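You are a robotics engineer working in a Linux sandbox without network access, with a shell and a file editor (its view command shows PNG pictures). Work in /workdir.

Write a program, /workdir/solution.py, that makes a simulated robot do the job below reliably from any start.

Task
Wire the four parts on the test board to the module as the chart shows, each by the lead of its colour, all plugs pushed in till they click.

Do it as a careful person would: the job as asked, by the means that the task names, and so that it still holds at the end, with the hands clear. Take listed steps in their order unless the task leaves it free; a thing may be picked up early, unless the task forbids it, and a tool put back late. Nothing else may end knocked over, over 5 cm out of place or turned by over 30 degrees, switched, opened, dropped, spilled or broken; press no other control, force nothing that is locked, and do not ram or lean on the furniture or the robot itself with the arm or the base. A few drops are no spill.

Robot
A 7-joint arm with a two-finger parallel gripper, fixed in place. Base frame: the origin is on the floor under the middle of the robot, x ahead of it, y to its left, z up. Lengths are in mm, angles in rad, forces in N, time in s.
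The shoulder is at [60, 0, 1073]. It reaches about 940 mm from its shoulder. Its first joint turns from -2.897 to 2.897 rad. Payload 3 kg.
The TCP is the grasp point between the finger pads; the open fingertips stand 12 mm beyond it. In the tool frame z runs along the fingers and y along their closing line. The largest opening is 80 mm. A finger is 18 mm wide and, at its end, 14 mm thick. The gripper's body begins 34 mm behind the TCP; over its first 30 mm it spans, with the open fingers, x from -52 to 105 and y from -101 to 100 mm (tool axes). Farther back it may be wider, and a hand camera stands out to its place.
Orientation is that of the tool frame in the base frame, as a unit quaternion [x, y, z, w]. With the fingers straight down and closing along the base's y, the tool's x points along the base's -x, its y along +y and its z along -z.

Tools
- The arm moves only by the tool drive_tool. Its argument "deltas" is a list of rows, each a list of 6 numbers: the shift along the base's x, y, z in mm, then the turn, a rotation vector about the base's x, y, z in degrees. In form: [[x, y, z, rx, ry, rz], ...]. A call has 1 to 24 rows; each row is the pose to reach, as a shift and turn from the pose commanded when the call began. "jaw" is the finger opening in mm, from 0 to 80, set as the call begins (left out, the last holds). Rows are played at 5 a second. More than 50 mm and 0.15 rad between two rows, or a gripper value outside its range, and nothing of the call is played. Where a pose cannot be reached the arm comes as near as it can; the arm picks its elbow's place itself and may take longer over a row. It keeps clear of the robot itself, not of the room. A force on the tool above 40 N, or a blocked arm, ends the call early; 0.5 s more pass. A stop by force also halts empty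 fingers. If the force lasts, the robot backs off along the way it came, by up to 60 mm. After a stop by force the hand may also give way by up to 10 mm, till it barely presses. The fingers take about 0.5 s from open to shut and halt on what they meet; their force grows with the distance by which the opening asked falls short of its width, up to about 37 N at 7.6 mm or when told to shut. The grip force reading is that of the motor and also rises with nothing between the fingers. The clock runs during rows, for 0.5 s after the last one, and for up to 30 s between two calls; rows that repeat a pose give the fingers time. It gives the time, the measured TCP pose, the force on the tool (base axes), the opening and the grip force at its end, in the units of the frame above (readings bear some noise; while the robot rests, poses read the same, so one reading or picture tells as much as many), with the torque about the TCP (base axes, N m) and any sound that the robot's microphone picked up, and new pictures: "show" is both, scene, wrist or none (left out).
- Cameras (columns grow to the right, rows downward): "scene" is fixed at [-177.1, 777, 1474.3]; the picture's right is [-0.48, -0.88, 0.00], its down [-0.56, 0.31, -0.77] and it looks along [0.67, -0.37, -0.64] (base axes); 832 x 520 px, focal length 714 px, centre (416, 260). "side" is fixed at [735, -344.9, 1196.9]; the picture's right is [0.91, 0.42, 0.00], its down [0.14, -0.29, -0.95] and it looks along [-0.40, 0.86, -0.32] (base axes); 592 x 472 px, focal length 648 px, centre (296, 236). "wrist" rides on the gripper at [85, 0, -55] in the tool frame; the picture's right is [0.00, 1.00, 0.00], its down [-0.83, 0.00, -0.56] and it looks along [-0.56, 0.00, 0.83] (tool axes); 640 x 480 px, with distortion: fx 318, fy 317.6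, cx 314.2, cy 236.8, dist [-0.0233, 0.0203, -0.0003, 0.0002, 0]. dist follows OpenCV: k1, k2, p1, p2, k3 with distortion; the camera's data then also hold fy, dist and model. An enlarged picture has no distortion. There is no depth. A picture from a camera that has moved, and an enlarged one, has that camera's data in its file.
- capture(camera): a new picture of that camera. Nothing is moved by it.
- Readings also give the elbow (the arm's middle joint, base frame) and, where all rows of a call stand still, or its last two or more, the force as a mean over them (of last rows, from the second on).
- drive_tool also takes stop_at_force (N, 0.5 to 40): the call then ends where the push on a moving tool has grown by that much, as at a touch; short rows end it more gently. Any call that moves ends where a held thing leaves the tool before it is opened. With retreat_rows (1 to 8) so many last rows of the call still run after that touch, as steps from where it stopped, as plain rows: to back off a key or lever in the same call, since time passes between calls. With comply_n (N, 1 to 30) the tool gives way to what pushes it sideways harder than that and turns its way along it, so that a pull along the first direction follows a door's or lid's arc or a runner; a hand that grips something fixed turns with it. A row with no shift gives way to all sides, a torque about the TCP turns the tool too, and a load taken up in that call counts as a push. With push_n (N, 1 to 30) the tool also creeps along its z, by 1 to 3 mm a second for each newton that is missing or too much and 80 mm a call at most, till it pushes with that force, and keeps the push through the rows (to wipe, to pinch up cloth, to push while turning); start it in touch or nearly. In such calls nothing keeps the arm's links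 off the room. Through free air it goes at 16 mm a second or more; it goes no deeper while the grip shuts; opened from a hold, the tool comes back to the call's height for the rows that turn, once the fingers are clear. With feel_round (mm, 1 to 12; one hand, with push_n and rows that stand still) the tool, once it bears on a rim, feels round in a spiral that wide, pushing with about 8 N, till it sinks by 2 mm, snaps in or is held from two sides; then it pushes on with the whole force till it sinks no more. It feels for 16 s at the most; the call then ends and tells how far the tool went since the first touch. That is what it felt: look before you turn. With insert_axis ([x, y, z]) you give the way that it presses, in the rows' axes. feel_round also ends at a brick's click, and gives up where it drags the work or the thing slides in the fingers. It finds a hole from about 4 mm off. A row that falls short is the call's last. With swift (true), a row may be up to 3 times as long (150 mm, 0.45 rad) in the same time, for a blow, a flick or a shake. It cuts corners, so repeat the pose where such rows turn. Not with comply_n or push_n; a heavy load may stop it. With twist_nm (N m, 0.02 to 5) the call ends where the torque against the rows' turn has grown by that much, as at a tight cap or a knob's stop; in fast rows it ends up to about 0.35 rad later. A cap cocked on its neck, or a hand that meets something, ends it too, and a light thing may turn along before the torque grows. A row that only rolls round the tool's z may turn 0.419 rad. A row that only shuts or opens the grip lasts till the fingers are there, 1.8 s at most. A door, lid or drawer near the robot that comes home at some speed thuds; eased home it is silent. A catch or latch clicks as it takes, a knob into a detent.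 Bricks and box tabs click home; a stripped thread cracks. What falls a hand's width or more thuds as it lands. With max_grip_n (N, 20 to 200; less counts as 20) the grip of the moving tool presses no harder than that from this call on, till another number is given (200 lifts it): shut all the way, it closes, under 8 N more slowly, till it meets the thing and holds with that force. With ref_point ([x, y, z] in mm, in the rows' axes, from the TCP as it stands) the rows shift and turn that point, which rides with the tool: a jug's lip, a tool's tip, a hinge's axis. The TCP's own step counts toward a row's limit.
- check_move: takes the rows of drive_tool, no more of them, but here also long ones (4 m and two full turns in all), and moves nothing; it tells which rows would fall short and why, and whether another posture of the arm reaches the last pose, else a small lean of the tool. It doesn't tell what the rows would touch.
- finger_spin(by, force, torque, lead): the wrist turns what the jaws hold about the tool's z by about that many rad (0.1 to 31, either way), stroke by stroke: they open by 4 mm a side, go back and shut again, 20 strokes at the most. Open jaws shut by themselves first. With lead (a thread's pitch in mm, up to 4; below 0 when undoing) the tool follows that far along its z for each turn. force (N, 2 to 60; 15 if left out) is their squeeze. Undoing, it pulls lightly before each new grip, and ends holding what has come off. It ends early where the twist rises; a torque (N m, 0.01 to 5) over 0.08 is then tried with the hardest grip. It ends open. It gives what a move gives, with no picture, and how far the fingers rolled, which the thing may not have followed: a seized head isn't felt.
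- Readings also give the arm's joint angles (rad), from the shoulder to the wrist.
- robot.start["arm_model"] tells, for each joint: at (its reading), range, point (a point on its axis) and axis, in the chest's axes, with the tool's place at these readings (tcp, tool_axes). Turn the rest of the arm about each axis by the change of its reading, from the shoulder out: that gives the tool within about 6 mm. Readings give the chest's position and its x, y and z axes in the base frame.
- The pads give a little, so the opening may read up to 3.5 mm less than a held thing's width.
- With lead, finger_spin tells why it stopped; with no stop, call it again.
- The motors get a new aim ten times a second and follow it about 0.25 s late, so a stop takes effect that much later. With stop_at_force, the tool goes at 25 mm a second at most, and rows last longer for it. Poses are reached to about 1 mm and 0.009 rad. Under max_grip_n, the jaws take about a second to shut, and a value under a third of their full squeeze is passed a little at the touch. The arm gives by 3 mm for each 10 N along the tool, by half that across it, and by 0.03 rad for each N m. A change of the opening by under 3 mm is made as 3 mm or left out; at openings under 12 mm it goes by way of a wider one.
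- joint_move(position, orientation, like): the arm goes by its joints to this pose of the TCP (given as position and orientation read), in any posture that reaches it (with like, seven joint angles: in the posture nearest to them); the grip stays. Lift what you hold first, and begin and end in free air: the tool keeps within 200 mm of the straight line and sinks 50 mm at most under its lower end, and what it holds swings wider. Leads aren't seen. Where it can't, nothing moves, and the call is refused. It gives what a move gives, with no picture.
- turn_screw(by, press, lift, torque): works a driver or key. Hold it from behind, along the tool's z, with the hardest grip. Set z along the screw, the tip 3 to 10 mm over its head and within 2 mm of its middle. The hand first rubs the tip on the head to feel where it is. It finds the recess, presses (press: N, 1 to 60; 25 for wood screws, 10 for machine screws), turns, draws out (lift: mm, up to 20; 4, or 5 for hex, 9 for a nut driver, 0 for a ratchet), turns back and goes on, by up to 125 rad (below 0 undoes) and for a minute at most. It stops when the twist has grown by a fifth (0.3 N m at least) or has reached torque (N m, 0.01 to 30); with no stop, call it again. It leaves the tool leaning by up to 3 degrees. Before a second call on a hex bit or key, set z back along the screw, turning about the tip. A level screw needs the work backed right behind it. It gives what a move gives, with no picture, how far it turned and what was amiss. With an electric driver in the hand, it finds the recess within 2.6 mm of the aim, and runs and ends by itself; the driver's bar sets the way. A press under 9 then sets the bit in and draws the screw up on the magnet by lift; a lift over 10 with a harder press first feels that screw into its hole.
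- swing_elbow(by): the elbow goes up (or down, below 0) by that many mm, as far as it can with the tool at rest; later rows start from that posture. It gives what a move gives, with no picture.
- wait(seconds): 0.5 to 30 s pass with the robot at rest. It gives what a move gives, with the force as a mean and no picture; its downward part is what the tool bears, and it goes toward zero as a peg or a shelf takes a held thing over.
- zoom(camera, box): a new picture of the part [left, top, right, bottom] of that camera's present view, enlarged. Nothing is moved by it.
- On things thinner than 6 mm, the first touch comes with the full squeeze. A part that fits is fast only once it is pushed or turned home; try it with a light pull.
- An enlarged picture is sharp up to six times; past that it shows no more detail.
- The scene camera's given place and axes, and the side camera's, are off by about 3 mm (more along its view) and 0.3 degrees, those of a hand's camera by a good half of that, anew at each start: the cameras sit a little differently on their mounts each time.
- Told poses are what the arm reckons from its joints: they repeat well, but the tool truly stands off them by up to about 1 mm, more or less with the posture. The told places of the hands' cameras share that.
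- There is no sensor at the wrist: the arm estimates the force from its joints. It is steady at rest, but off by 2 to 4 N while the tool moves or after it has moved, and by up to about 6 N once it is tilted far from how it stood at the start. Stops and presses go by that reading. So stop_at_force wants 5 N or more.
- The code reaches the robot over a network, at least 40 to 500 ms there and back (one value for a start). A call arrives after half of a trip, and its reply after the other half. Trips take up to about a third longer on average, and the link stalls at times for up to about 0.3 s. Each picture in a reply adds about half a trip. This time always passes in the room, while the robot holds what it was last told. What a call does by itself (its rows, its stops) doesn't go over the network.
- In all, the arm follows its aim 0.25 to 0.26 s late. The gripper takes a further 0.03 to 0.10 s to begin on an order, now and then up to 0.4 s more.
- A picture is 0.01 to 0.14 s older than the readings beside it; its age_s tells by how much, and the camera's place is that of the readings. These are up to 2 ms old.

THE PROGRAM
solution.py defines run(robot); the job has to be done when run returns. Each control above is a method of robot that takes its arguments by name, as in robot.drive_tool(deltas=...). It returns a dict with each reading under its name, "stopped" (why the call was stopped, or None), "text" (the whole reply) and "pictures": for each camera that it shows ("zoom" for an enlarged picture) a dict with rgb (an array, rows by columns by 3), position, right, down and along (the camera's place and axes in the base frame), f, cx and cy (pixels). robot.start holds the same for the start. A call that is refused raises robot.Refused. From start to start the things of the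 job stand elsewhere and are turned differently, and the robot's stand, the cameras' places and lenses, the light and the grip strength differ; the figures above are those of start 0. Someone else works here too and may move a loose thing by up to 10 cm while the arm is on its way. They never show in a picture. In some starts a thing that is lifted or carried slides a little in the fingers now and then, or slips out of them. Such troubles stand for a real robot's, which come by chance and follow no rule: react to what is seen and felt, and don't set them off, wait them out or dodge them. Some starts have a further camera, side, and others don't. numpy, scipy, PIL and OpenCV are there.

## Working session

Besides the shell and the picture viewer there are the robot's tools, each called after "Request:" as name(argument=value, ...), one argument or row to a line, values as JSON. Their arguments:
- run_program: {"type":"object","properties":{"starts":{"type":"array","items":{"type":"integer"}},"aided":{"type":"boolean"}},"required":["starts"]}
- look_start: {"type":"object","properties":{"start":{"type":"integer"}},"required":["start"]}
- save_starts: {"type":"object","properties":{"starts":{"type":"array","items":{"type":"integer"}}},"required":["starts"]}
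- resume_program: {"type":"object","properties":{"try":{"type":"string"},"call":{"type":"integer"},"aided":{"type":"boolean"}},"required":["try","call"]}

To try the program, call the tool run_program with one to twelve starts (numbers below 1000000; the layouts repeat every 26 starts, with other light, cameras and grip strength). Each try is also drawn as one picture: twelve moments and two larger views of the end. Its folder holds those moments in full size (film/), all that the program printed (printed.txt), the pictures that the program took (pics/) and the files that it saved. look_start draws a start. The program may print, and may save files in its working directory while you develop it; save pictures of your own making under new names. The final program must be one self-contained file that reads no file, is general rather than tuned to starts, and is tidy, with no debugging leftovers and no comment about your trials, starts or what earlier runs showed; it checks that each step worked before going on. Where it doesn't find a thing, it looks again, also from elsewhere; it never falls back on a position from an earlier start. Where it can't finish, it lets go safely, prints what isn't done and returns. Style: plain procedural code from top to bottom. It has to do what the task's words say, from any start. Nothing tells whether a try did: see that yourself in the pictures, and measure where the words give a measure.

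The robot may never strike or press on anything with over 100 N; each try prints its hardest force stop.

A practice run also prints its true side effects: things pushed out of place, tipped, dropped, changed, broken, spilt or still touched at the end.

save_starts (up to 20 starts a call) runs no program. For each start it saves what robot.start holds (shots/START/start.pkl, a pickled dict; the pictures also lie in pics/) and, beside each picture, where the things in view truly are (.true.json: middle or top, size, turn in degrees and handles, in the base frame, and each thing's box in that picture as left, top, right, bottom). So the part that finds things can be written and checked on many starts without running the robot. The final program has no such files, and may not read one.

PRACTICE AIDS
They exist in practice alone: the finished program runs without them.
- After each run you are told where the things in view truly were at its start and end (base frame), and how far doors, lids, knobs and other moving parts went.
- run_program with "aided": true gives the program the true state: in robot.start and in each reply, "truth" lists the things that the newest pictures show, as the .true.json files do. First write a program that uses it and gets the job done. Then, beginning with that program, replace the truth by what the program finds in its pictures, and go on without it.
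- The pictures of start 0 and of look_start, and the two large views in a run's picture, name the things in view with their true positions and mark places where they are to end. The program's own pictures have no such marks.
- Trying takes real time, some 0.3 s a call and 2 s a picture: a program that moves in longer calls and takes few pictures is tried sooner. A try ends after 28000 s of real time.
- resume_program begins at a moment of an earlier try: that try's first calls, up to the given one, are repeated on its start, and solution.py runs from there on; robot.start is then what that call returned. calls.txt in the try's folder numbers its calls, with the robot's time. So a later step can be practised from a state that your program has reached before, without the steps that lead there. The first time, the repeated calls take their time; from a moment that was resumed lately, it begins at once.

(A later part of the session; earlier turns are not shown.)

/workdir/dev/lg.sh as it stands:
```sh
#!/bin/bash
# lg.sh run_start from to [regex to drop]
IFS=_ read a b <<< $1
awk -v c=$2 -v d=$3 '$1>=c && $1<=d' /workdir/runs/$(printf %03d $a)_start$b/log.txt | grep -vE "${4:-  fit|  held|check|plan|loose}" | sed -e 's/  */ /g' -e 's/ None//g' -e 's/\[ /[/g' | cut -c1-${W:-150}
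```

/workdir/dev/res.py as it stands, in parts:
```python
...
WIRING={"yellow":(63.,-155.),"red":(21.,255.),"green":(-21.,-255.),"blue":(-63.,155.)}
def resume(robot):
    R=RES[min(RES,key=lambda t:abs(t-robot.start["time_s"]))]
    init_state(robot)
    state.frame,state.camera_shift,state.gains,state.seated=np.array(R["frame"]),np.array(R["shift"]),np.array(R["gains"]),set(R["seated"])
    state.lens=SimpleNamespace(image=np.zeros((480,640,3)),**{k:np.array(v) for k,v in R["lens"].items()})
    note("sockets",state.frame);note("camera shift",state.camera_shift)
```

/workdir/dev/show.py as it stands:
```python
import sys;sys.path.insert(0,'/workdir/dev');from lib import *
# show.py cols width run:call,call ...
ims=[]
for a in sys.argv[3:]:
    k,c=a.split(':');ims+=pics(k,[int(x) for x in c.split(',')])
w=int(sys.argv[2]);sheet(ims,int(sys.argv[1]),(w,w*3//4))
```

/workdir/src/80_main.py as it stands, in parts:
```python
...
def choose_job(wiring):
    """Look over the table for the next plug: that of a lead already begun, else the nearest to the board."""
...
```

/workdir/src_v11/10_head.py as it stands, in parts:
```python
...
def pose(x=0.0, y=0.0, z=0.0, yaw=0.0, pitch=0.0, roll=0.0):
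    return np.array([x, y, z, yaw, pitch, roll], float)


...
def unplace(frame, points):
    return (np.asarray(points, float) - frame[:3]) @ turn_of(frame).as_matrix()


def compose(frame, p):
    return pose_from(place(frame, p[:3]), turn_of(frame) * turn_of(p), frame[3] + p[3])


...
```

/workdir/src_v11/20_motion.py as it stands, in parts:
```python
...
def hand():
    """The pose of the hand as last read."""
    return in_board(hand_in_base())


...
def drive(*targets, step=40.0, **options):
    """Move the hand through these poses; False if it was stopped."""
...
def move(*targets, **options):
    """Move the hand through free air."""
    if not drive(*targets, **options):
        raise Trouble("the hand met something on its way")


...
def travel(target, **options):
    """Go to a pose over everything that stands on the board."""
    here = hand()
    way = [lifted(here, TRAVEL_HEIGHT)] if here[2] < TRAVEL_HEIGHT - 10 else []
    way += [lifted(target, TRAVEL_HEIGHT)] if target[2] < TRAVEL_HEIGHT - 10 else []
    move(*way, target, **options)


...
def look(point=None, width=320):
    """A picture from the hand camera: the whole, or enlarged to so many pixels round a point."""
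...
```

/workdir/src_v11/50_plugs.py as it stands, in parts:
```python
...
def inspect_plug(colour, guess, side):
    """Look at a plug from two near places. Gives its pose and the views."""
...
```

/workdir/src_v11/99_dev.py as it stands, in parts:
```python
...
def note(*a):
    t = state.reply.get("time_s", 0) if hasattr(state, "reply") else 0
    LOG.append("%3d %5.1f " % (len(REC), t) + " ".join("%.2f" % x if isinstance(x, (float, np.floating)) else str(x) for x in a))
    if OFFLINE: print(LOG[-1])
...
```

```bash
cd /workdir && cat src/70_insert* src/80_main* src/99_dev*
```

```text
# ---------------------------------------------------------------- plugging in

NOSE_LENGTH = NOSE_TIP - BODY_HALF[0]
STANDOFF = NOSE_LENGTH + 17
GIVE = 0.27  # mm by which the arm gives for each newton of the push
HARDEST_PUSH = 31.0


def sight(job, held):
    """From one picture of plug and socket: how the plug is held, and the pose it has when home."""
    view = look(place(hand(), place(held, [3, 0, 0])), 230)
    held = plug_in_hand(view, job.colour, held)
    if held is None:
        raise Trouble("the plug is not seen in the fingers")
    home = seated_pose(job.y)
    seen = see_sockets(view, [job.y], 3)
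    note("aim", held, "socket", None if seen is None else seen[0] - [0, job.y, SOCKET_Z])
    if seen is not None and np.abs(seen[0][1:] - home[1:3]).max() < 2.5:
        home[1:3] += 0.7 * (seen[0][1:] - home[1:3])
    return held, home


def push_home(end, held):
    """Push the held plug along x, step by step, till it clicks. At the pose end the hand has it home."""
    state.clicked = False
    rest = force()[0]
    target = end + pose(x=max(hand()[0] - end[0], -NOSE_LENGTH) + 4.5)
    for _ in range(8):
        stopped = not drive(target, step=1.5)
        push, short = rest - force()[0], end[0] - hand()[0]
        note("pushed: short", short, "push", push, "off", (hand() - end)[1:], "clicked", state.clicked)
        on_rim = push > 12 and short > NOSE_LENGTH - 1.8
        if state.clicked or stopped or on_rim or push > HARDEST_PUSH - 3 or short < -2 or not holding(held):
            break
        target[0] += min(4.0, (HARDEST_PUSH - push) * GIVE)
    drive(hand())
    return state.clicked


def plug_in(job, held):
    """Carry the held plug to its socket and push it in. False if it had to be laid down for a new grip."""
    before = hand_for(seated_pose(job.y, STANDOFF), held)
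    carry(held, lifted(before, CARRY_HEIGHT) - pose(x=12), before)
    for dy, dz in ((0, 0), (0, 0), (0, 0.7), (0, -0.7), (0.9, 0), (-0.9, 0)):
        held, home = sight(job, held)
        if not can_insert(held, job.y):
            break
        end = hand_for(home + pose(y=dy, z=dz), held)
        carry(held, end - pose(x=NOSE_LENGTH + 3.5))
        if push_home(end, held):
            let_go()
            return True
        drive(hand() - pose(x=12), step=4)
        carry(held, hand_for(seated_pose(job.y, STANDOFF), held))
    lay_down(job, held)
    return False


def is_home(colour, y):
    """Look whether a plug of this colour sits fully in the socket at y."""
    home = seated_pose(y)
    for x, across in ((-5, 0), (10, 25), (10, -25)):
        travel(pose(x, y + across, TRAVEL_HEIGHT), jaw=80.0)
        plug, share = fit_plug([look(home[:3], 200)], colour, home, np.array([4, 1, 0.3, 2, 1, 2.0]))
        note("socket", y, plug - home, share)
        if share > 0.5 and abs(plug[0] - home[0]) < 2:
            return True
    return False
# ---------------------------------------------------------------- the job

MOST_ROUNDS = 22


def jobs_in_view(view, colour, ends):
    """For each loose plug of a lead: its rough pose, its socket and the plug at the other end."""
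    sockets = sorted(y for y in ends if y not in state.seated)
    plugs = loose_plugs(view, colour)[:len(sockets)] if sockets else []
    mates = [seated_pose(y) for y in ends if y in state.seated] or [None]
    if len(plugs) == 2:
        # The plug on the left goes to the socket on the left, so that the cord stays uncrossed.
        left = sum(turn_of(p).apply([0, 1, 0]) for p in plugs) + [0, 0.5, 0]
        plugs.sort(key=lambda p: p[:3] @ left)
        mates = plugs[::-1]
    elif plugs:
        sockets.sort(key=lambda y: abs(y - plugs[0][1]))
    return [SimpleNamespace(colour=colour, plug=plug, y=y, mate=mate) for plug, y, mate in zip(plugs, sockets, mates)]


def choose_job(wiring):
    """Look over the table for the next plug: that of a lead already begun, else the nearest to the board."""
    def doubts(job):
        return (job.mate is None) + sum(np.linalg.norm(job.plug[:2] - p[:2]) < 15 for p in state.not_found)

    def rank(job):
        begun = job.mate is not None and job.mate[2] == SOCKET_Z
        return 600 * doubts(job) + 300 * (state.setbacks[job.y] // 2) - 400 * begun - job.plug[0]

    jobs = []
    for spot in LOOKOUTS:
        return_to(spot)
        state.overview = look()
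        jobs += [job for colour, ends in wiring.items() for job in jobs_in_view(state.overview, colour, ends)]
        if any(not doubts(job) for job in jobs):
            break
    return min(jobs, key=rank, default=None)


def connect(job):
    """Take one plug and put it into its socket. False if it was only laid where it can be taken better."""
    job.plug, views = inspect_plug(job.colour, job.plug, side=(-1) ** state.setbacks[job.y])
    note("plug", job.colour, job.plug, "for", job.y)
    grip, opening, held = plan_grip(job.plug, cords_round(views, job.colour, job.plug), job.y)
    note("grip", grip, opening, held)
    take(grip, opening, held)
    if job.plug[0] > -NOSE_TIP - 2 and job.plug[2] > SOCKET_Z - 8:
        grip = grip - pose(x=NOSE_LENGTH + 6)  # It sticks in a socket: draw it out first.
        carry(held, grip)
    up = compose(grip, pose(z=30))
    carry(held, up, pose(*lifted(up + pose(z=15), CARRY_HEIGHT + rest_height(up))[:4]))
    if can_insert(held, job.y):
        return plug_in(job, held)
    lay_down(job, held)
    return False


def free_the_hand(job):
    """After a setback: put down whatever is still held, and lift the hand."""
    if job is not None and 2 < gap() < 19 and state.reply["grasp_force"] > 8:
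        lay_down(job, pose(3, 0, -12))
    drive(lifted(hand(), TRAVEL_HEIGHT), step=20)


def wire(wiring):
    """Put in plug after plug, till all are seen to be home."""
    colours = {y: colour for colour, ends in wiring.items() for y in ends}
    for _ in range(MOST_ROUNDS):
        job = None
        try:
            job = choose_job(wiring) if len(state.seated) < len(colours) else None
            if job is None:
                state.seated = {y for y in sorted(colours) if is_home(colours[y], y)}
                if len(state.seated) == len(colours):
                    return
            elif connect(job):
                state.seated.add(job.y)
            else:
                state.setbacks[job.y] += 1
        except (Trouble, state.robot.Refused) as trouble:
            note("TROUBLE", trouble)
            print("Trying again:", trouble)
            if job is not None:
                state.setbacks[job.y] += 1
            free_the_hand(job)
    missing = sorted({colours[y] for y in colours if y not in state.seated})
    raise Trouble(f"these leads are not plugged in at both ends: {', '.join(missing) or 'not checked'}")


def init_state(robot):
    state.robot, state.reply, state.frame, state.clicked = robot, robot.start, pose(), False
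    state.aim, state.gains, state.camera_shift = hand_in_base(), np.ones(3), np.zeros(3)
    state.seated, state.setbacks, state.postures = set(), Counter(), {}
    state.failed_grips, state.not_found, state.laid = [], [], []


def run(robot):
    init_state(robot)
    mount_camera(robot.start["pictures"]["wrist"])
    try:
        find_board()
        wire(read_chart())
        print("Done: all plugs are in their sockets.")
    except (Trouble, robot.Refused) as trouble:
        print("Not done:", trouble)
    if state.postures:
        drive(lifted(hand(), TRAVEL_HEIGHT), LOOKOUTS[0], jaw=80.0)


# ---- dev only
import pickle, time
np.set_printoptions(precision=1, suppress=True, linewidth=220)
LOG = []
def note(*a):
    t = state.reply.get("time_s", 0) if hasattr(state, "reply") else 0
    LOG.append("%3d %5.1f " % (len(REC), t) + " ".join("%.2f" % x if isinstance(x, (float, np.floating)) else str(x) for x in a))
    if OFFLINE: print(LOG[-1])
OFFLINE = False
REC = []
class Spy:
    def __init__(s, robot):
        s.robot = robot; s.start = robot.start; s.Refused = robot.Refused
    def __getattr__(s, name):
        def call(**k):
            r = getattr(s.robot, name)(**k)
            q = dict(r); q["pictures"] = {c: {**p, "rgb": cv2.imencode(".png", np.asarray(p["rgb"]))[1]} for c, p in (r.get("pictures") or {}).items()}
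            REC.append((name, k, q))
            return r
        return call
real_run = run
def run(robot):
    try:
        real_run(Spy(robot))
    finally:
        open("log.txt", "w").write("\n".join(LOG) + "\n")
        pickle.dump((robot.start, REC), open("rec.pkl", "wb"))
```

```bash
cd /workdir; ls dev; cat dev/lib.py dev/build.py dev/summ.py dev/inhand.py dev/mkres.py; ls runs
```

```text
base.py
boards.json
build.py
coarse.py
e1.py
e10.py
e2.py
e3.py
e4.py
geo.py
inhand.py
lg.sh
lib.py
m1.py
mkres.py
mont.py
res.py
show.py
summ.py
t1.py
t2.py
t3.py
t4.py
t5.py
t6.py
t7.py
t8.py
t9.py
tab.py
import glob,pickle,sys,cv2,numpy as np
def source(extra=()):
    files=[f for f in sorted(glob.glob('/workdir/src/*.py')) if '99_' not in f]
    return '\n\n'.join(open(f).read() for f in files+list(extra))+open('/workdir/src/99_dev.py').read().split('real_run = run')[0]+'\nOFFLINE=True\n'
def rundir(k):
    a,b=str(k).split('_');return '/workdir/runs/%03d_start%s'%(int(a),b)
def load_rec(k):
    start,rec=pickle.load(open(rundir(k)+'/rec.pkl','rb'))
    for n,a,r in rec:
        for p in r['pictures'].values(): p['rgb']=cv2.imdecode(p['rgb'],1)
    return start,rec
class End(BaseException): pass
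class Replay:
    class Refused(Exception): pass
    def __init__(s,k,stop=None):
        s.start,s.rec=load_rec(k);s.i=0;s.stop=stop or len(s.rec)
    def __getattr__(s,name):
        def call(**k):
            if s.i>=s.stop: raise End()
            n,a,r=s.rec[s.i]
            if n!=name: print('replay differs at',s.i+1,n,name);raise End()
            s.i+=1;return r
        return call
def pics(k,calls):
    _,rec=load_rec(k);return [list(next(r for _,_,r in rec[c-1::-1] if r['pictures'])['pictures'].values())[0]['rgb'] for c in calls]
def sheet(ims,cols=3,size=(640,480),out='/workdir/view/m.png',flip=True):
    ims=[cv2.resize(np.ascontiguousarray(np.clip(i,0,255).astype(np.uint8)[::-1,::-1] if flip else np.clip(i,0,255).astype(np.uint8)),size,interpolation=cv2.INTER_AREA) for i in ims]
    ims=[i if i.ndim==3 else np.dstack([i]*3) for i in ims]
    ims+=[ims[0]*0]*(-len(ims)%cols)
    cv2.imwrite(out,np.vstack([np.hstack(ims[i:i+cols]) for i in range(0,len(ims),cols)])[:,:,::-1])
import re
def setup(k,G):
    """set G['state'] from run k; returns start, rec, view_at(call)"""
    st=G['state'];start,rec=load_rec(k);L=open(rundir(k)+'/log.txt').read()
    st.reply,st.frame,st.seated,st.failed_grips=start,G['pose'](),set(),[]
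    if 'wrist' in (start.get('pictures') or {}): G['mount_camera'](start['pictures']['wrist'])
    else:
        R={};exec(open('/workdir/dev/res.py').read(),R);r=R['RES'][min(R['RES'],key=lambda t:abs(t-start['time_s']))]
        st.lens=G['SimpleNamespace'](image=np.zeros((480,640,3)),**{k:np.array(v) for k,v in r['lens'].items()})
    st.frame=np.array(re.findall(r'sockets \[(.*?)\]',L)[-1].split(),float)
    st.camera_shift=np.array(re.findall(r'shift \[(.*?)\]',L)[-1].split(),float);st.gains=np.ones(3)
    def view_at(c):
        while not rec[c-1][2]['pictures']: c-=1
        st.reply=next(r for _,_,r in rec[c-1::-1] if 'position' in r)
        return G['hand_view'](list(rec[c-1][2]['pictures'].values())[0])
    v=view_at(4);tab=np.median(G['sample'](v.image,G['project'](v,G['grid'](np.arange(-250,-60,10),np.arange(-250,250,10),[0]))),0);st.gains=tab.mean()/tab
    return start,rec,L,view_at
def draw(G,v,plugs,gain=1.):
    im=np.clip(v.image*gain,0,255).astype(np.uint8).copy()
    for p in plugs:
        for s in ('BODY','NOSE'):
            px=G['project'](v,G['place'](p,G[s]));cv2.polylines(im,[np.int32(px[G['hull_of'](px)]*16)],True,(255,0,255),1,cv2.LINE_AA,4)
    return im
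import glob,sys,re
final='final' in sys.argv
extra=[a for a in sys.argv[1:] if a.endswith('.py')]
files=[f for f in sorted(glob.glob('/workdir/src/*.py')) if '99_' not in f]
s='\n\n\n'.join(open(f).read().strip('\n') for f in files+extra)+'\n'
if final: s=''.join(l for l in s.splitlines(True) if not l.lstrip().startswith('note('))
else: s+=open('/workdir/src/99_dev.py').read()
compile(s,'solution','exec')
open('/workdir/solution.py','w').write(s);print(len(s.splitlines()),'lines')
import sys,glob,re
for d in sorted(glob.glob('/workdir/runs/%03d_*'%int(sys.argv[1])),key=lambda d:int(d.split('start')[1])):
    try:L=open(d+'/log.txt').read().splitlines()
    except: print(d,'no log');continue
    ev=[];n=0
    for l in L:
        m=l.split(None,2)
        if len(m)<3 or not m[0].isdigit(): continue
        c,t,x=m
        if x.startswith('plug '):
            p=[float(v) for v in re.search(r'\[(.*?)\]',x).group(1).split()]
            odd=abs(p[4])>8 or abs(p[5])>8 or p[2]>10
            ev.append('| %s %s%s'%(c,x.split()[1][0],'(%d,%d,%d,%d,%d,%d)'%tuple(p) if odd else ''))
        elif x.startswith('aim '): ev.append('a')
        elif x.startswith('pushed') and 'True' in x: ev.append('OK')
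        elif x.startswith('lay down'): ev.append('LAY')
        elif x.startswith('TROUBLE'): ev.append('T[%s:%s]'%(c,x[8:45]))
        elif x.startswith('ELBOW'): ev.append('ELBOW%s'%c)
        elif x.startswith('POSTURE'): ev.append('P')
        elif x.startswith('EV '): ev.append(x[3:60])
        elif re.match(r'socket -?\d',x):
            p=[float(v) for v in re.search(r'\[(.*?)\]',x).group(1).split()];sh=float(x.split()[-1])
            if abs(p[0])>1 or abs(p[3])>2.5 or sh<.6: ev.append('S%s(%.1f,%.1f,%.2f)'%(x.split()[1][:-3],p[0],p[3],sh))
    print(d.split('start')[1]+':',' '.join(ev).replace(' a OK',''))
import sys;sys.path.insert(0,'/workdir/dev');from lib import *
exec(source(),globals())
ims=[]
for a in sys.argv[2:]:
    k,cs=a.split(':');start,rec,L,view_at=setup(k,globals())
    for c in map(int,cs.split(',')):
        v=view_at(c);m=re.search(r'^ *%d +\S+ aim \[(.*?)\]'%c,L,re.M)
        pl=[compose(in_board(v.hand),np.array(m.group(1).split(),float))] if m else []
        ims.append(draw(globals(),v,pl,1.6))
sheet(ims,int(sys.argv[1]))
# mkres.py 11_9:36:255,21 ...  -> dev/res.py with resume(robot) that restores state for resumed practice runs
import sys;sys.path.insert(0,'/workdir/dev');from lib import *
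exec(source(),globals())
T={}
for a in sys.argv[1:]:
    k,c,seated=(a.split(':')+[''])[:3];start,rec,L,view_at=setup(k,globals())
    r=rec[int(c)-1][2];assert 'position' in r,(a,rec[int(c)-1][0])
    T[round(r['time_s'],1)]=dict(frame=state.frame.tolist(),shift=state.camera_shift.tolist(),gains=state.gains.tolist(),seated=[float(y) for y in seated.split(',') if y],
      lens={n:np.asarray(getattr(state.lens,n)).tolist() for n in('axes','eye','focal','centre','dist')})
open('/workdir/dev/res.py','w').write('RES=%r\n'%T+'''
WIRING={"yellow":(63.,-155.),"red":(21.,255.),"green":(-21.,-255.),"blue":(-63.,155.)}
def resume(robot):
    R=RES[min(RES,key=lambda t:abs(t-robot.start["time_s"]))]
    init_state(robot)
    state.frame,state.camera_shift,state.gains,state.seated=np.array(R["frame"]),np.array(R["shift"]),np.array(R["gains"]),set(R["seated"])
    state.lens=SimpleNamespace(image=np.zeros((480,640,3)),**{k:np.array(v) for k,v in R["lens"].items()})
    note("sockets",state.frame);note("camera shift",state.camera_shift)
''')
003_start0
004_start0
005_start0
006_start0
007_start13
007_start16
007_start19
007_start20
007_start22
007_start4
008_start1
008_start10
008_start15
008_start21
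008_start24
008_start25
008_start3
008_start7
009_start0
009_start3
009_start4
010_start0
010_start10
010_start15
010_start21
010_start3
010_start7
011_start1
011_start10
011_start11
011_start12
011_start13
011_start14
011_start2
011_start4
011_start5
011_start6
011_start8
011_start9
012_start9
013_start9
014_start9
015_start9
016_start8
```

```bash
cd /workdir && python3 dev/build.py && python3 dev/summ.py 11; cat dev/e10.py; cat dev/res.py
```

```text
1218 lines
1: | 22 r | 42 r | 62 g | 83 g(-180,-108,8,111,0,17) P | 105 y P | 128 y P | 150 b P | 171 b
2: | 20 g | 40 g | 60 r | 80 r(-156,46,9,-102,1,-89) LAY | 95 r(-96,95,10,-99,13,88) LAY | 110 r(-146,93,10,-92,9,-90) LAY | 125 r(-191,99,10,-115,13,89) LAY | 140 y T[144:the fingers did not get down to the p] P | 152 y T[157:the fingers did not get down to the p] P | 165 b | 185 b P | 206 y T[210:the fingers did not get down to the p] P | 218 y T[222:the fingers did not get down to the p] P | 230 r(-100,100,9,-67,3,87) LAY | 245 r(-260,118,8,-134,2,89) LAY P | 261 y T[265:the fingers did not get down to the p] P | 273 y P | 295 y P | 316 r S-63(0.0,-3.2,0.69) S155(0.0,0.0,0.00) S155(0.0,0.0,0.00) S155(0.0,0.0,0.00) | 356 b S-255(0.4,-2.6,0.82) S-63(0.1,-3.2,0.70)
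4: | 20 r | 41 r(-133,84,9,-108,11,0) | 61 g | 81 g P | 102 y | 123 y | 143 b | 163 b
5: | 20 g | 40 g | 61 r | 81 r(-148,15,9,-81,8,-88) LAY | 96 r(-101,97,11,-31,17,89) LAY | 111 r(-149,91,11,-59,18,-89) LAY | 126 r(-100,95,11,-33,18,89) LAY P | 142 y a a a | 190 y P | 211 b | 231 b P | 253 r(-106,83,8,217,0,-89) LAY P | 271 r(-183,95,9,-86,-2,-84) LAY P | 287 r(-181,100,8,-88,-3,-86) LAY P | 303 r(-231,98,9,-101,2,-79) LAY P | 320 r(-260,105,9,-100,2,-79) LAY P | 336 r(-196,100,9,-100,2,-76) LAY P | 353 r(-195,100,9,-100,1,-75) LAY P T[369:the red plug is not where it was seen] | 384 r(-151,84,11,-82,8,-71) LAY P | 408 r(-151,86,13,-79,8,-69) LAY P | 424 r(-193,101,9,-99,0,-72) LAY
6: | 20 r | 40 r | 60 g | 80 g | 100 b P | 122 b P | 144 y | 164 y
8: | 20 g | 40 g(-139,-37,8,79,3,-90) LAY | 55 g(-101,-95,11,36,16,88) LAY | 70 g(-149,-87,11,61,17,-89) LAY | 85 g(-101,-96,11,39,16,-89) LAY | 100 r | 120 r T[125:the plug was lost or held back on the] | 132 r | 152 b | 172 b P | 193 g(-147,-90,11,60,17,-89) LAY | 208 g(-196,-100,11,85,18,89) LAY | 223 g(-237,-125,10,105,14,-89) LAY | 238 g(-196,-101,11,85,17,89) LAY T[254:the yellow plug is not where it was s] | 262 g(-238,-124,10,106,13,90) LAY | 277 g(-297,-123,9,102,6,89) LAY T[292:the green plug is not where it was se] T[299:the yellow plug is not where it was s] | 315 y | 337 y P | 367 g(-91,-102,13,53,30,0)
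9: | 20 g | 40 g(-141,1,7,89,0,-89) LAY | 55 g(-102,-95,11,36,18,88) LAY | 70 g(-148,-92,11,69,17,-89) LAY | 85 g(-102,-96,11,41,18,89) LAY | 100 r | 120 r(-154,71,7,-95,-1,-88) LAY P | 136 r | 156 y | 176 y | 196 b P | 217 b P | 238 g(-162,-62,9,86,10,-89) LAY | 253 g(-190,-114,11,97,16,89) LAY | 268 g(-232,-125,8,121,9,-88) LAY | 283 g(-193,-101,10,95,13,89) LAY | 298 g(-233,-126,9,121,8,-89) LAY | 313 g(-292,-126,9,108,6,89) LAY | 328 g(-181,-97,14,100,37,0)
10: | 20 r | 40 r | 60 g a | 94 g | 114 y | 134 y P | 155 b | 175 b S-21(0.1,2.6,0.80)
11: | 20 g T[25:the plug was lost or held back on the] | 32 r | 52 r | 72 g T[83:the plug is not seen in the fingers] LAY | 95 g | 115 g(-200,-177,8,-82,0,12) | 135 y | 155 y | 175 b P | 196 b
12: | 20 g | 40 g | 60 r | 80 r(-154,75,7,-96,0,-89) LAY | 95 r | 115 b P | 136 b P | 157 y | 177 y
13: | 20 r T[28:the plug is not seen in the fingers] LAY | 39 g P | 60 g | 80 r | 100 r(-161,129,10,-69,0,24) | 121 b | 141 b P | 162 y | 182 y S-255(-0.1,-3.7,0.83)
14: | 20 g | 40 g | 60 r | 80 r | 100 y | 121 y P | 143 b a a a a a a LAY | 215 b | 235 b S-255(-0.5,-2.6,0.84)
def see(colour, guess):
    plug, views = inspect_plug(colour, guess, 1)
    note("EV plug", plug)
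    return plug

def tip(plug, side):
    base = pose(*plug[:2], 0, plug[3])
    def at(u, z): return compose(base, pose(0, side * (u + 14), z + 12.2))
    R = 18.0
    arc = [at(7 + R * np.sin(a), R * np.cos(a)) for a in np.radians(np.arange(-34, 37, 7))]
    travel(arc[0] + pose(z=25), jaw=0.0)
    drive(arc[0], step=3)
    drive(*arc[1:6])
    look(plug[:3], 200)
    drive(*arc[6:])
    look(plug[:3], 200)
    move(at(7 + 24 * 0.6, 24 * 0.8), at(7 + 24 * 0.6, 24 * 0.8 + 20), step=2)
    look(plug[:3], 200)

def run(robot):
    resume(robot)
    job = choose_job(WIRING)
    plug = see(job.colour, job.plug)
    side = np.sign(unplace(plug * [1, 1, 1, 1, 0, 0], job.mate[:3])[1])
    for side in (side, -side):
        tip(plug, side)
        plug = see(job.colour, plug)
        if abs(plug[5]) < 45: break
    if abs(plug[5]) > 45: return
    for change in (pose(y=20 * side), pose(x=-12)):
        top = pose(*plug[:2], 14 - 0.9 + 12.2, plug[3])
        travel(top + pose(z=25), jaw=0.0)
        drive(top, step=3)
        drive(compose(top, change), step=2, stop_at_force=12)
        move(hand() + pose(z=40))
        new = see(job.colour, compose(plug, change / 2))
        note("EV moved", change, relative(plug * [1, 1, 1, 1, 0, 0], new))
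        plug = new
RES={51.6: {'frame': [480.2, 550.6, 740.1, 45.0, 0.0, 0.0], 'shift': [1.4, 0.7, -0.7], 'gains': [0.9725030064582825, 0.9983118176460266, 1.0308912992477417], 'seated': [-255.0], 'lens': {'axes': [[0.0006805088322354961, 0.9999996554797935, 0.00047533990200911407], [0.8262355211653993, -0.0008300313342175398, 0.563324218024154], [0.5633244184945913, 9.395605889275899e-06, -0.8262358013542217]], 'eye': [-84.69999999999999, -0.20000000000000284, 55.0], 'focal': [318.0, 317.6], 'centre': [313.7, 236.3], 'dist': [-0.0233, 0.0203, -0.0003, 0.0002, 0.0]}}, 127.8: {'frame': [516.3, 515.9, 740.5, 45.0, 0.0, 0.0], 'shift': [-1.0, 1.1, 0.8], 'gains': [1.0366733074188232, 0.9840166568756104, 0.9812262058258057], 'seated': [-255.0, -21.0, 255.0], 'lens': {'axes': [[5.4955829046815314e-05, 0.999998056392615, 0.0019708350641589726], [0.8269227748455901, -0.0011536752461194157, 0.5623143191090693], [0.5623154998944335, 0.0015988259504259045, -0.8269212310335576]], 'eye': [-85.5, -0.3000000000000007, 55.100000000000136], 'focal': [318.0, 317.6], 'centre': [313.7, 236.3], 'dist': [-0.0233, 0.0203, -0.0003, 0.0002, 0.0]}}, 109.4: {'frame': [586.1, 515.5, 740.4, 45.0, 0.0, 0.0], 'shift': [0.2, -0.5, -1.1], 'gains': [0.9909548759460449, 0.9953869581222534, 1.0139542818069458], 'seated': [-255.0, -21.0, 255.0], 'lens': {'axes': [[-0.0004363532677113525, 0.9999998883416646, 0.00018141798334549627], [0.8278422447785976, 0.0002594632993258366, 0.5609609170332007], [0.56096080732593, 0.00039496259978151444, -0.8278422655607688]], 'eye': [-84.89999999999998, -0.5, 55.0], 'focal': [318.0, 317.6], 'centre': [313.7, 236.3], 'dist': [-0.0233, 0.0203, -0.0003, 0.0002, 0.0]}}, 63.0: {'frame': [586.0, 515.9, 740.2, 45.0, 0.0, 0.0], 'shift': [0.3, 0.4, 1.3], 'gains': [1.0485997200012207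, 1.0020109415054321, 0.953876256942749], 'seated': [-255.0], 'lens': {'axes': [[2.9930923011608507e-05, 0.9999998883490657, -0.000471599402007272], [0.826517092099545, 0.00024073036842635833, 0.5629115725548748], [0.5629116232335698, -0.00040663342932380155, -0.8265169926128572]], 'eye': [-85.4, -0.39999999999997726, 55.100000000000136], 'focal': [318.0, 317.6], 'centre': [313.7, 236.3], 'dist': [-0.0233, 0.0203, -0.0003, 0.0002, 0.0]}}, 75.2: {'frame': [480.2, 550.6, 740.1, 45.0, 0.0, 0.0], 'shift': [1.4, 0.7, -0.7], 'gains': [0.9725030064582825, 0.9983118176460266, 1.0308912992477417], 'seated': [-255.0], 'lens': {'axes': [[0.0006805088322354961, 0.9999996554797935, 0.00047533990200911407], [0.8262355211653993, -0.0008300313342175398, 0.563324218024154], [0.5633244184945913, 9.395605889275899e-06, -0.8262358013542217]], 'eye': [-84.69999999999999, -0.20000000000000284, 55.0], 'focal': [318.0, 317.6], 'centre': [313.7, 236.3], 'dist': [-0.0233, 0.0203, -0.0003, 0.0002, 0.0]}}, 153.7: {'frame': [516.3, 515.9, 740.5, 45.0, 0.0, 0.0], 'shift': [-1.0, 1.1, 0.8], 'gains': [1.0366733074188232, 0.9840166568756104, 0.9812262058258057], 'seated': [-255.0, -21.0, 255.0], 'lens': {'axes': [[5.4955829046815314e-05, 0.999998056392615, 0.0019708350641589726], [0.8269227748455901, -0.0011536752461194157, 0.5623143191090693], [0.5623154998944335, 0.0015988259504259045, -0.8269212310335576]], 'eye': [-85.5, -0.3000000000000007, 55.100000000000136], 'focal': [318.0, 317.6], 'centre': [313.7, 236.3], 'dist': [-0.0233, 0.0203, -0.0003, 0.0002, 0.0]}}, 90.0: {'frame': [586.0, 515.9, 740.2, 45.0, 0.0, 0.0], 'shift': [0.3, 0.4, 1.3], 'gains': [1.0485997200012207, 1.0020109415054321, 0.953876256942749], 'seated': [-255.0], 'lens': {'axes': [[2.9930923011608507e-05, 0.9999998883490657, -0.000471599402007272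], [0.826517092099545, 0.00024073036842635833, 0.5629115725548748], [0.5629116232335698, -0.00040663342932380155, -0.8265169926128572]], 'eye': [-85.4, -0.39999999999997726, 55.100000000000136], 'focal': [318.0, 317.6], 'centre': [313.7, 236.3], 'dist': [-0.0233, 0.0203, -0.0003, 0.0002, 0.0]}}, 134.1: {'frame': [586.1, 515.5, 740.4, 45.0, 0.0, 0.0], 'shift': [0.2, -0.5, -1.1], 'gains': [0.9909548759460449, 0.9953869581222534, 1.0139542818069458], 'seated': [-255.0, -21.0, 255.0], 'lens': {'axes': [[-0.0004363532677113525, 0.9999998883416646, 0.00018141798334549627], [0.8278422447785976, 0.0002594632993258366, 0.5609609170332007], [0.56096080732593, 0.00039496259978151444, -0.8278422655607688]], 'eye': [-84.89999999999998, -0.5, 55.0], 'focal': [318.0, 317.6], 'centre': [313.7, 236.3], 'dist': [-0.0233, 0.0203, -0.0003, 0.0002, 0.0]}}}

WIRING={"yellow":(63.,-155.),"red":(21.,255.),"green":(-21.,-255.),"blue":(-63.,155.)}
def resume(robot):
    R=RES[min(RES,key=lambda t:abs(t-robot.start["time_s"]))]
    init_state(robot)
    state.frame,state.camera_shift,state.gains,state.seated=np.array(R["frame"]),np.array(R["shift"]),np.array(R["gains"]),set(R["seated"])
    state.lens=SimpleNamespace(image=np.zeros((480,640,3)),**{k:np.array(v) for k,v in R["lens"].items()})
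    note("sockets",state.frame);note("camera shift",state.camera_shift)
```

```bash
cd /workdir && python3 dev/show.py 3 640 11_9:16,36,40 11_5:57,77,81 && dev/lg.sh 11_9 14 52 "fit|held|check|plan" | cut -c1-220
```

```text
 14 20.0 likeness [98. 97. 97. 98.] [79. 84. 77. 82.] [0 1 2 3]
 14 20.0 likeness [78. 87. 87. 87.] [54. 46. 48. 51.] [2 0 3 1]
 15 22.3 play 2 {'jaw': 80.0} -> [-120. -0.5 300.2 -0.1 19.9 -0.1] F [-0.8 -1.3 0.4] gap 80.10 
 16 22.3 loose yellow [(array([-227.6, -7.8, 7. , -82.5]), 1.0), (array([-178.7, 4.2, 7. , -75. ]), 1.0)]
 16 22.3 loose red [(array([-145.2, 68.1, 7. , -75. ]), 1.0), (array([-96.1, 78.9, 7. , -82.5]), 1.0)]
 16 22.3 loose green [(array([-124.1, 9.4, 7. , 90. ]), 1.0), (array([-74.1, 11.1, 7. , 90. ]), 1.0)]
 16 22.3 loose blue [(array([-244., -130., 7., 135.]), 1.0), (array([-204.5, -97.4, 7. , 127.5]), 1.0)]
 17 26.6 play 14 {'jaw': 60.0} -> [-129. 66.2 106.8 89.9 0.2 0.2] F [-1.9 -2.5 -1. ] gap 59.90 
 19 28.1 play 4 {'jaw': 60.0} -> [-73.7 8. 67.3 90.2 -0.1 0. ] F [0.7 -1.3 0.4] gap 59.90 
 20 28.1 plug green [-75.2 9.5 6.7 94. 0.2 -0.2] for -255.00
 21 28.1 grip [-78.1 6.3 19.1 94. 0.2 -14.2] 24.10 [3. 0. -12.8 0. 0. 0. ]
 22 30.0 play 3 {'jaw': 24.1} -> [-84.8 6.5 46.3 94. 0.4 -14.3] F [-0.1 -0.6 -0.7] gap 24.10 
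 23 32.4 play 9 {'stop_at_force': 9} -> [-77.9 6.5 18.8 94. 0.4 -14.3] F [-1.3 -1.3 0.2] gap 24.10 
 24 33.8 play 3 {'jaw': 0.0} -> [-77.5 7.1 20.6 94. 0.1 -14.1] F [-1.3 -1.9 1.8] gap 15.70 
 25 35.3 play 5 {} -> [-85.9 5.1 74.5 94.1 -0.3 0.1] F [0.6 0.4 -0.3] gap 15.40 
 26 38.9 play 15 {} -> [-42.3 -254.8 54.4 -0.1 0. 0. ] F [-0.4 -1.8 -1.2] gap 15.40 
 27 38.9 aim [2.9 0. -13.3 -0.5 0.7 7.9] socket [0. -0. -0.2]
 28 40.3 play 3 {} -> [-28.4 -253.1 54.7 0.5 -0.7 -8.1] F [-1.4 -1.8 -1.2] gap 15.40 
 29 42.3 play 7 {} -> [-22.6 -253.8 55. 0.5 -0.5 -7.9] F [-7.2 -0.7 2.8] gap 15.40 
 29 42.3 pushed: short 6.57 push 5.80 off [-0.5 -0.1 -0.1 0.1 0. ] clicked False
 30 43.7 play 4 {} -> [-20.2 -254. 55.1 0.6 -0.2 -8.1] F [-12.9 -1.3 5.4] gap 15.40 
 30 43.7 pushed: short 4.24 push 11.45 off [-0.8 0. -0. 0.4 -0.1] clicked False
 31 45.0 play 4 {} -> [-15.9 -254.1 54.6 0.6 -0.2 -8.1] F [-12.2 0.7 2.8] gap 15.10 snap 
 31 45.0 pushed: short -0.08 push 10.75 off [-0.8 -0.5 -0. 0.4 -0.1] clicked True
 32 46.0 play 2 {} -> [-15.9 -254. 54.6 0.5 -0.1 -8. ] F [-1.8 -0.5 -0.1] gap 15.10 
 33 47.4 play 3 {'jaw': 25.0} -> [-15.9 -254. 54.6 0.5 -0.1 -8. ] F [-1.5 -0.5 -0.4] gap 25.20 
 34 48.8 play 4 {} -> [-15.9 -248.5 94.1 0.5 -0.1 -8. ] F [-0.8 -1. -0.6] gap 25.20 
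 35 51.6 play 11 {'jaw': 80.0} -> [-120.1 -0.1 300.3 -0.1 19.9 -0.1] F [0.5 -2.2 0.6] gap 80.10 
 36 51.6 loose yellow [(array([-228.2, -9.6, 7. , -75. ]), 1.0), (array([-181.2, 6.2, 7. , -82.5]), 1.0)]
 36 51.6 loose red [(array([-145.9, 70.2, 7. , -75. ]), 1.0), (array([-96.8, 79.1, 7. , -82.5]), 1.0)]
 36 51.6 loose green [(array([-141. , 2.6, 7. , 90. ]), 1.0)]
 36 51.6 loose blue [(array([-244.6, -129.7, 7. , 135. ]), 1.0), (array([-205.2, -97.1, 7. , 127.5]), 1.0)]
 37 55.8 play 14 {'jaw': 60.0} -> [-195.8 57.8 106.8 90.2 -0.1 0. ] F [0.3 -1.1 0. ] gap 59.90 
 39 57.4 play 4 {'jaw': 60.0} -> [-141.3 -1. 66.9 90.1 -0.1 0.1] F [-0.2 -0.6 -0.7] gap 59.90 
 40 57.4 plug green [-141.5 1. 7.9 89.8 -0.1 -89.9] for -21.00
 41 57.4 grip [-141.5 -3.4 15.8 89.8 -10.1 0.1] 20.00 [3. -0. -8.5 0. 10. -90. ]
 42 60.5 play 3 {'jaw': 20.0} -> [-141.3 -8.4 43.6 89.8 -9.8 0.1] F [0.2 -1.3 -0.6] gap 19.90 
 43 62.8 play 9 {'stop_at_force': 9} -> [-141.5 -3.5 15.6 89.8 -9.8 0.1] F [-0.1 -2.1 0.1] gap 19.90 
 44 64.2 play 3 {'jaw': 0.0} -> [-141.5 -3.5 15.7 89.8 -9.8 0.1] F [0.3 -2.1 0.2] gap 13.40 
 45 65.8 play 5 {} -> [-141.3 -8.6 75.7 89.9 -0.3 -0. ] F [0.3 -1. -1.1] gap 13.40 
 45 65.8 lay down at [-100.7 -103.2 20.4 60. 0. 0. ]
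 46 68.2 play 9 {} -> [-100.5 -102.8 30.4 59.9 0. -0.3] F [0.5 -1.1 -0.2] gap 13.40 
 47 69.8 play 5 {'stop_at_force': 7} -> [-100.8 -102.9 20.1 59.9 0. -0.2] F [-0.2 -1.5 0. ] gap 13.40 
 48 71.0 play 3 {'jaw': 25.0} -> [-100.6 -103.3 20.2 60.1 -0.2 -0. ] F [-0. -1.6 -0.1] gap 25.50 
 49 72.2 play 3 {} -> [-100.9 -103.5 60.2 60.1 -0.2 -0. ] F [-0.3 -0.7 0.9] gap 25.50 
 50 75.2 play 12 {'jaw': 80.0} -> [-120.8 0.1 300.3 0.1 20. -0.2] F [0.3 -2.3 -0.3] gap 80.10 
 51 75.2 loose yellow [(array([-228. , -9.2, 7. , -82.5]), 1.0), (array([-179.1, 4.4, 7. , -75. ]), 1.0)]
 51 75.2 loose red [(array([-145.5, 68.3, 7. , -75. ]), 1.0), (array([-98.6, 83.4, 7. , -82.5]), 1.0)]
 51 75.2 loose green [(array([-101.4, -97. , 7. , 45. ]), 0.98)]
 51 75.2 loose blue [(array([-244. , -130.1, 7. , 135. ]), 1.0), (array([-204.9, -97.4, 7. , 127.5]), 1.0)]
 52 78.1 play 8 {'jaw': 60.0} -> [-23.3 -97.4 106.4 45. -0.2 0.2] F [-0.1 -0.4 1. ] gap 59.90 
```

View /workdir/view/m.png

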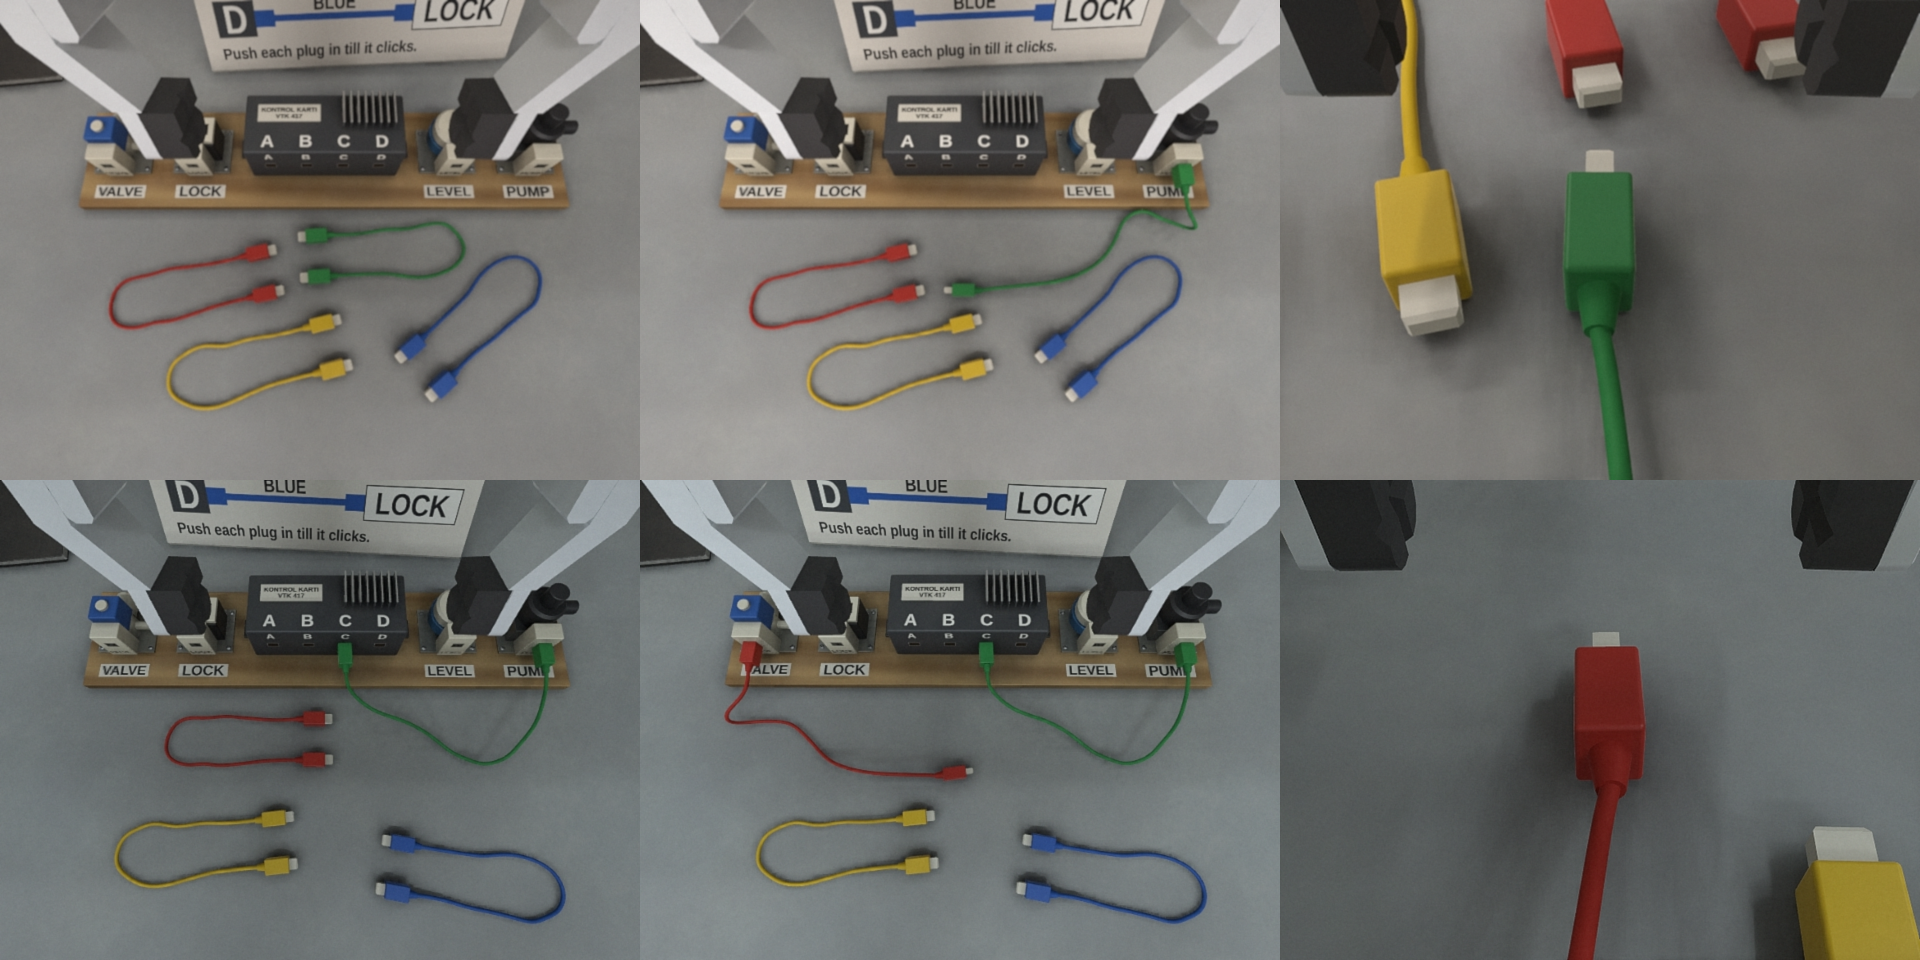

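```bash
cd /workdir && cat > dev/e11.py <<'EOF'
def see(colour, guess):
    plug, views = inspect_plug(colour, guess, 1)
    note("EV plug", plug)
    return plug

def tip(plug, side):
    base = pose(*plug[:2], plug[2] - 8, plug[3])
    def at(u, z): return compose(base, pose(0, side * (u - 14), z + 12.2))
    def on_face(angle, s):
        c, n = np.cos(np.radians(angle)), np.sin(np.radians(angle))
        return at(7 - 14 * c + s * n, 14 * n + s * c)
    arc = [on_face(a, 11.5 + a / 35) for a in np.arange(0, 71, 7)]
    travel(at(-11, 35), jaw=0.0)
    drive(at(-11, 11.5), step=8)
    drive(*arc[:5], step=2)
    look(plug[:3], 200)
    drive(*arc[5:])
    look(plug[:3], 200)
    move(hand() + pose(z=25), step=4)
    look(plug[:3], 200)

def run(robot):
    resume(robot)
    job = choose_job(WIRING)
    plug = see(job.colour, job.plug)
    side = np.sign(unplace(plug * [1, 1, 1, 1, 0, 0], job.mate[:3])[1])
    for side in (side, -side):
        tip(plug, side)
        plug = see(job.colour, plug)
        if abs(plug[5]) < 45: break
EOF
python3 dev/build.py dev/res.py dev/e11.py
```

```text
1261 lines
```

Request:
resume_program(
  try="011_start9",
  call=35,
)

```text
start 9: the program ran to its end; ended at 87 s after 30 calls; force stops 1, the hardest at 40 N; side effects: none; picture: runs/017_start9/film.png
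truly, at the start (base frame, mm): red lead middle [252.0, 575.0, 743.0]; red plug middle [355.0, 539.0, 747.0], turned -122.0 degrees; red plug middle [328.0, 497.0, 747.0], turned -122.0 degrees; blue lead middle [507.0, 301.0, 743.0]; blue plug middle [405.0, 337.0, 747.0], turned 83.0 degrees; blue plug middle [399.0, 288.0, 747.0], turned 83.0 degrees; yellow lead middle [247.0, 461.0, 743.0]; yellow plug middle [351.0, 427.0, 747.0], turned -121.0 degrees; yellow plug middle [325.0, 384.0, 747.0], turned -121.0 degrees; green lead middle [483.0, 416.0, 743.0]; green plug middle [420.0, 505.0, 747.0], turned 49.0 degrees; green plug middle [387.0, 467.0, 747.0], turned 49.0 degrees
truly, at the end (base frame, mm): red lead middle [252.0, 575.0, 743.0]; red plug middle [355.0, 539.0, 747.0], turned -122.0 degrees; red plug middle [328.0, 497.0, 747.0], turned -122.0 degrees; blue lead middle [507.0, 301.0, 743.0]; blue plug middle [405.0, 337.0, 747.0], turned 83.0 degrees; blue plug middle [399.0, 288.0, 747.0], turned 83.0 degrees; yellow lead middle [248.0, 461.0, 743.0]; yellow plug middle [352.0, 428.0, 747.0], turned -121.0 degrees; yellow plug middle [325.0, 384.0, 747.0], turned -121.0 degrees; green lead middle [533.0, 366.0, 752.0]; green plug middle [652.0, 362.0, 782.0], turned -44.0 degrees; green plug middle [381.0, 453.0, 748.0], turned 130.0 degrees; wiring chart middle [708.0, 715.0, 873.0], turned -42.0 degrees
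```

```bash
cd /workdir && dev/lg.sh 17_9 1 52 "fit|held|check|plan|loose" | cut -c1-200; grep -n zoom runs/017_start9/calls.txt | cut -c1-40
```

```text
 1 52.5 play 2 {'jaw': 80.0} -> [-119.8 -0.1 300. -0.1 20. 0.1] F [0.5 -2.2 0.6] gap 80.10 
 3 56.6 play 14 {'jaw': 60.0} -> [-195.9 57.6 106.5 90.2 -0.1 -0.1] F [0.2 -0.9 0.4] gap 59.90 
 5 58.3 play 5 {'jaw': 60.0} -> [-141.4 -0.5 67. 90.1 0.3 0. ] F [0.8 -1.4 0. ] gap 59.90 
 6 58.3 EV plug [-141.2 1. 7.5 89.9 -0.1 -89.8]
 7 60.3 play 5 {'jaw': 0.0} -> [-166.5 0.6 46.5 90.1 0.3 0. ] F [-1.1 -1.2 -0.2] gap 0.00 
 8 61.6 play 4 {} -> [-165.4 0.9 26. 90.1 0.3 0. ] F [1.1 -1.1 0.7] gap 0.00 stopped in row 4: the force on the tool passed its limit at 40 N (the 
 9 64.6 play 12 {} -> [-154.6 0.9 29.1 90.2 0.2 -0.1] F [-0.6 -1. 0.3] gap 0.00 
 11 66.7 play 7 {} -> [-140.1 1. 28.9 89.9 -0.1 0. ] F [-1.2 -1.2 -1.3] gap 0.00 
 13 69.0 play 8 {} -> [-140.2 1.5 53.4 89.9 -0.1 0. ] F [-1. -1.8 -0.7] gap 0.00 
 15 70.7 play 5 {'jaw': 60.0} -> [-196.4 56. 107.7 89.8 -0.1 0. ] F [0.4 -2.8 0.6] gap 60.20 
 17 72.5 play 5 {'jaw': 60.0} -> [-141.6 -2.3 67.6 89.8 -0.1 0.1] F [-0.8 -1.5 0.8] gap 60.20 
 18 72.5 EV plug [-136.1 -0. 8.4 84.5 1.1 89.9]
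 19 74.4 play 5 {'jaw': 0.0} -> [-111.4 -2.6 47.6 84.4 -0. -0.1] F [0.8 -1.5 1.1] gap 0.00 
 20 75.8 play 4 {} -> [-110.9 -2.5 24.2 84.4 -0. -0.1] F [0.1 -0.5 -0.1] gap 0.00 
 21 78.8 play 12 {} -> [-122.4 -1.3 30. 84.4 -0.1 0. ] F [-1.3 -0.6 -1.1] gap 0.00 
 23 80.9 play 7 {} -> [-137.1 -0.4 30.3 84.4 -0. -0.1] F [0.8 -0.9 0.4] gap 0.00 
 25 83.2 play 8 {} -> [-137.2 0. 55.2 84.4 -0. -0.1] F [-0. -2.1 -0.1] gap 0.00 
 27 84.9 play 5 {'jaw': 60.0} -> [-186. 60.2 108. 84.4 -0.1 0. ] F [1. -1.6 -1.2] gap 59.90 
 29 86.6 play 5 {'jaw': 60.0} -> [-136.5 -3.4 68.6 84.6 -0.1 0. ] F [0.8 -1.6 -0.8] gap 59.90 
 30 86.6 EV plug [-139.6 -0.4 7.6 84.4 0.5 -89.9]
6:6 9.3 s zoom
8:8 11.6 s zoom
10:10 14.9 s zoom
18:18 26.6 s zoom
20:20 28.2 s zoom
27:27 39.0 s zoom
39:39 56.7 s zoom
41:41 58.4 s zoom
45:45 64.7 s zoom
47:47 66.8 s zoom
49:49 69.1 s zoom
51:51 70.8 s zoom
53:53 72.6 s zoom
57:57 78.8 s zoom
59:59 81.0 s zoom
61:61 83.3 s zoom
63:63 85.0 s zoom
65:65 86.7 s zoom
```

```bash
cd /workdir && python3 dev/show.py 3 560 17_9:10,12,14,22,24,26
```

```text
(no output)
```

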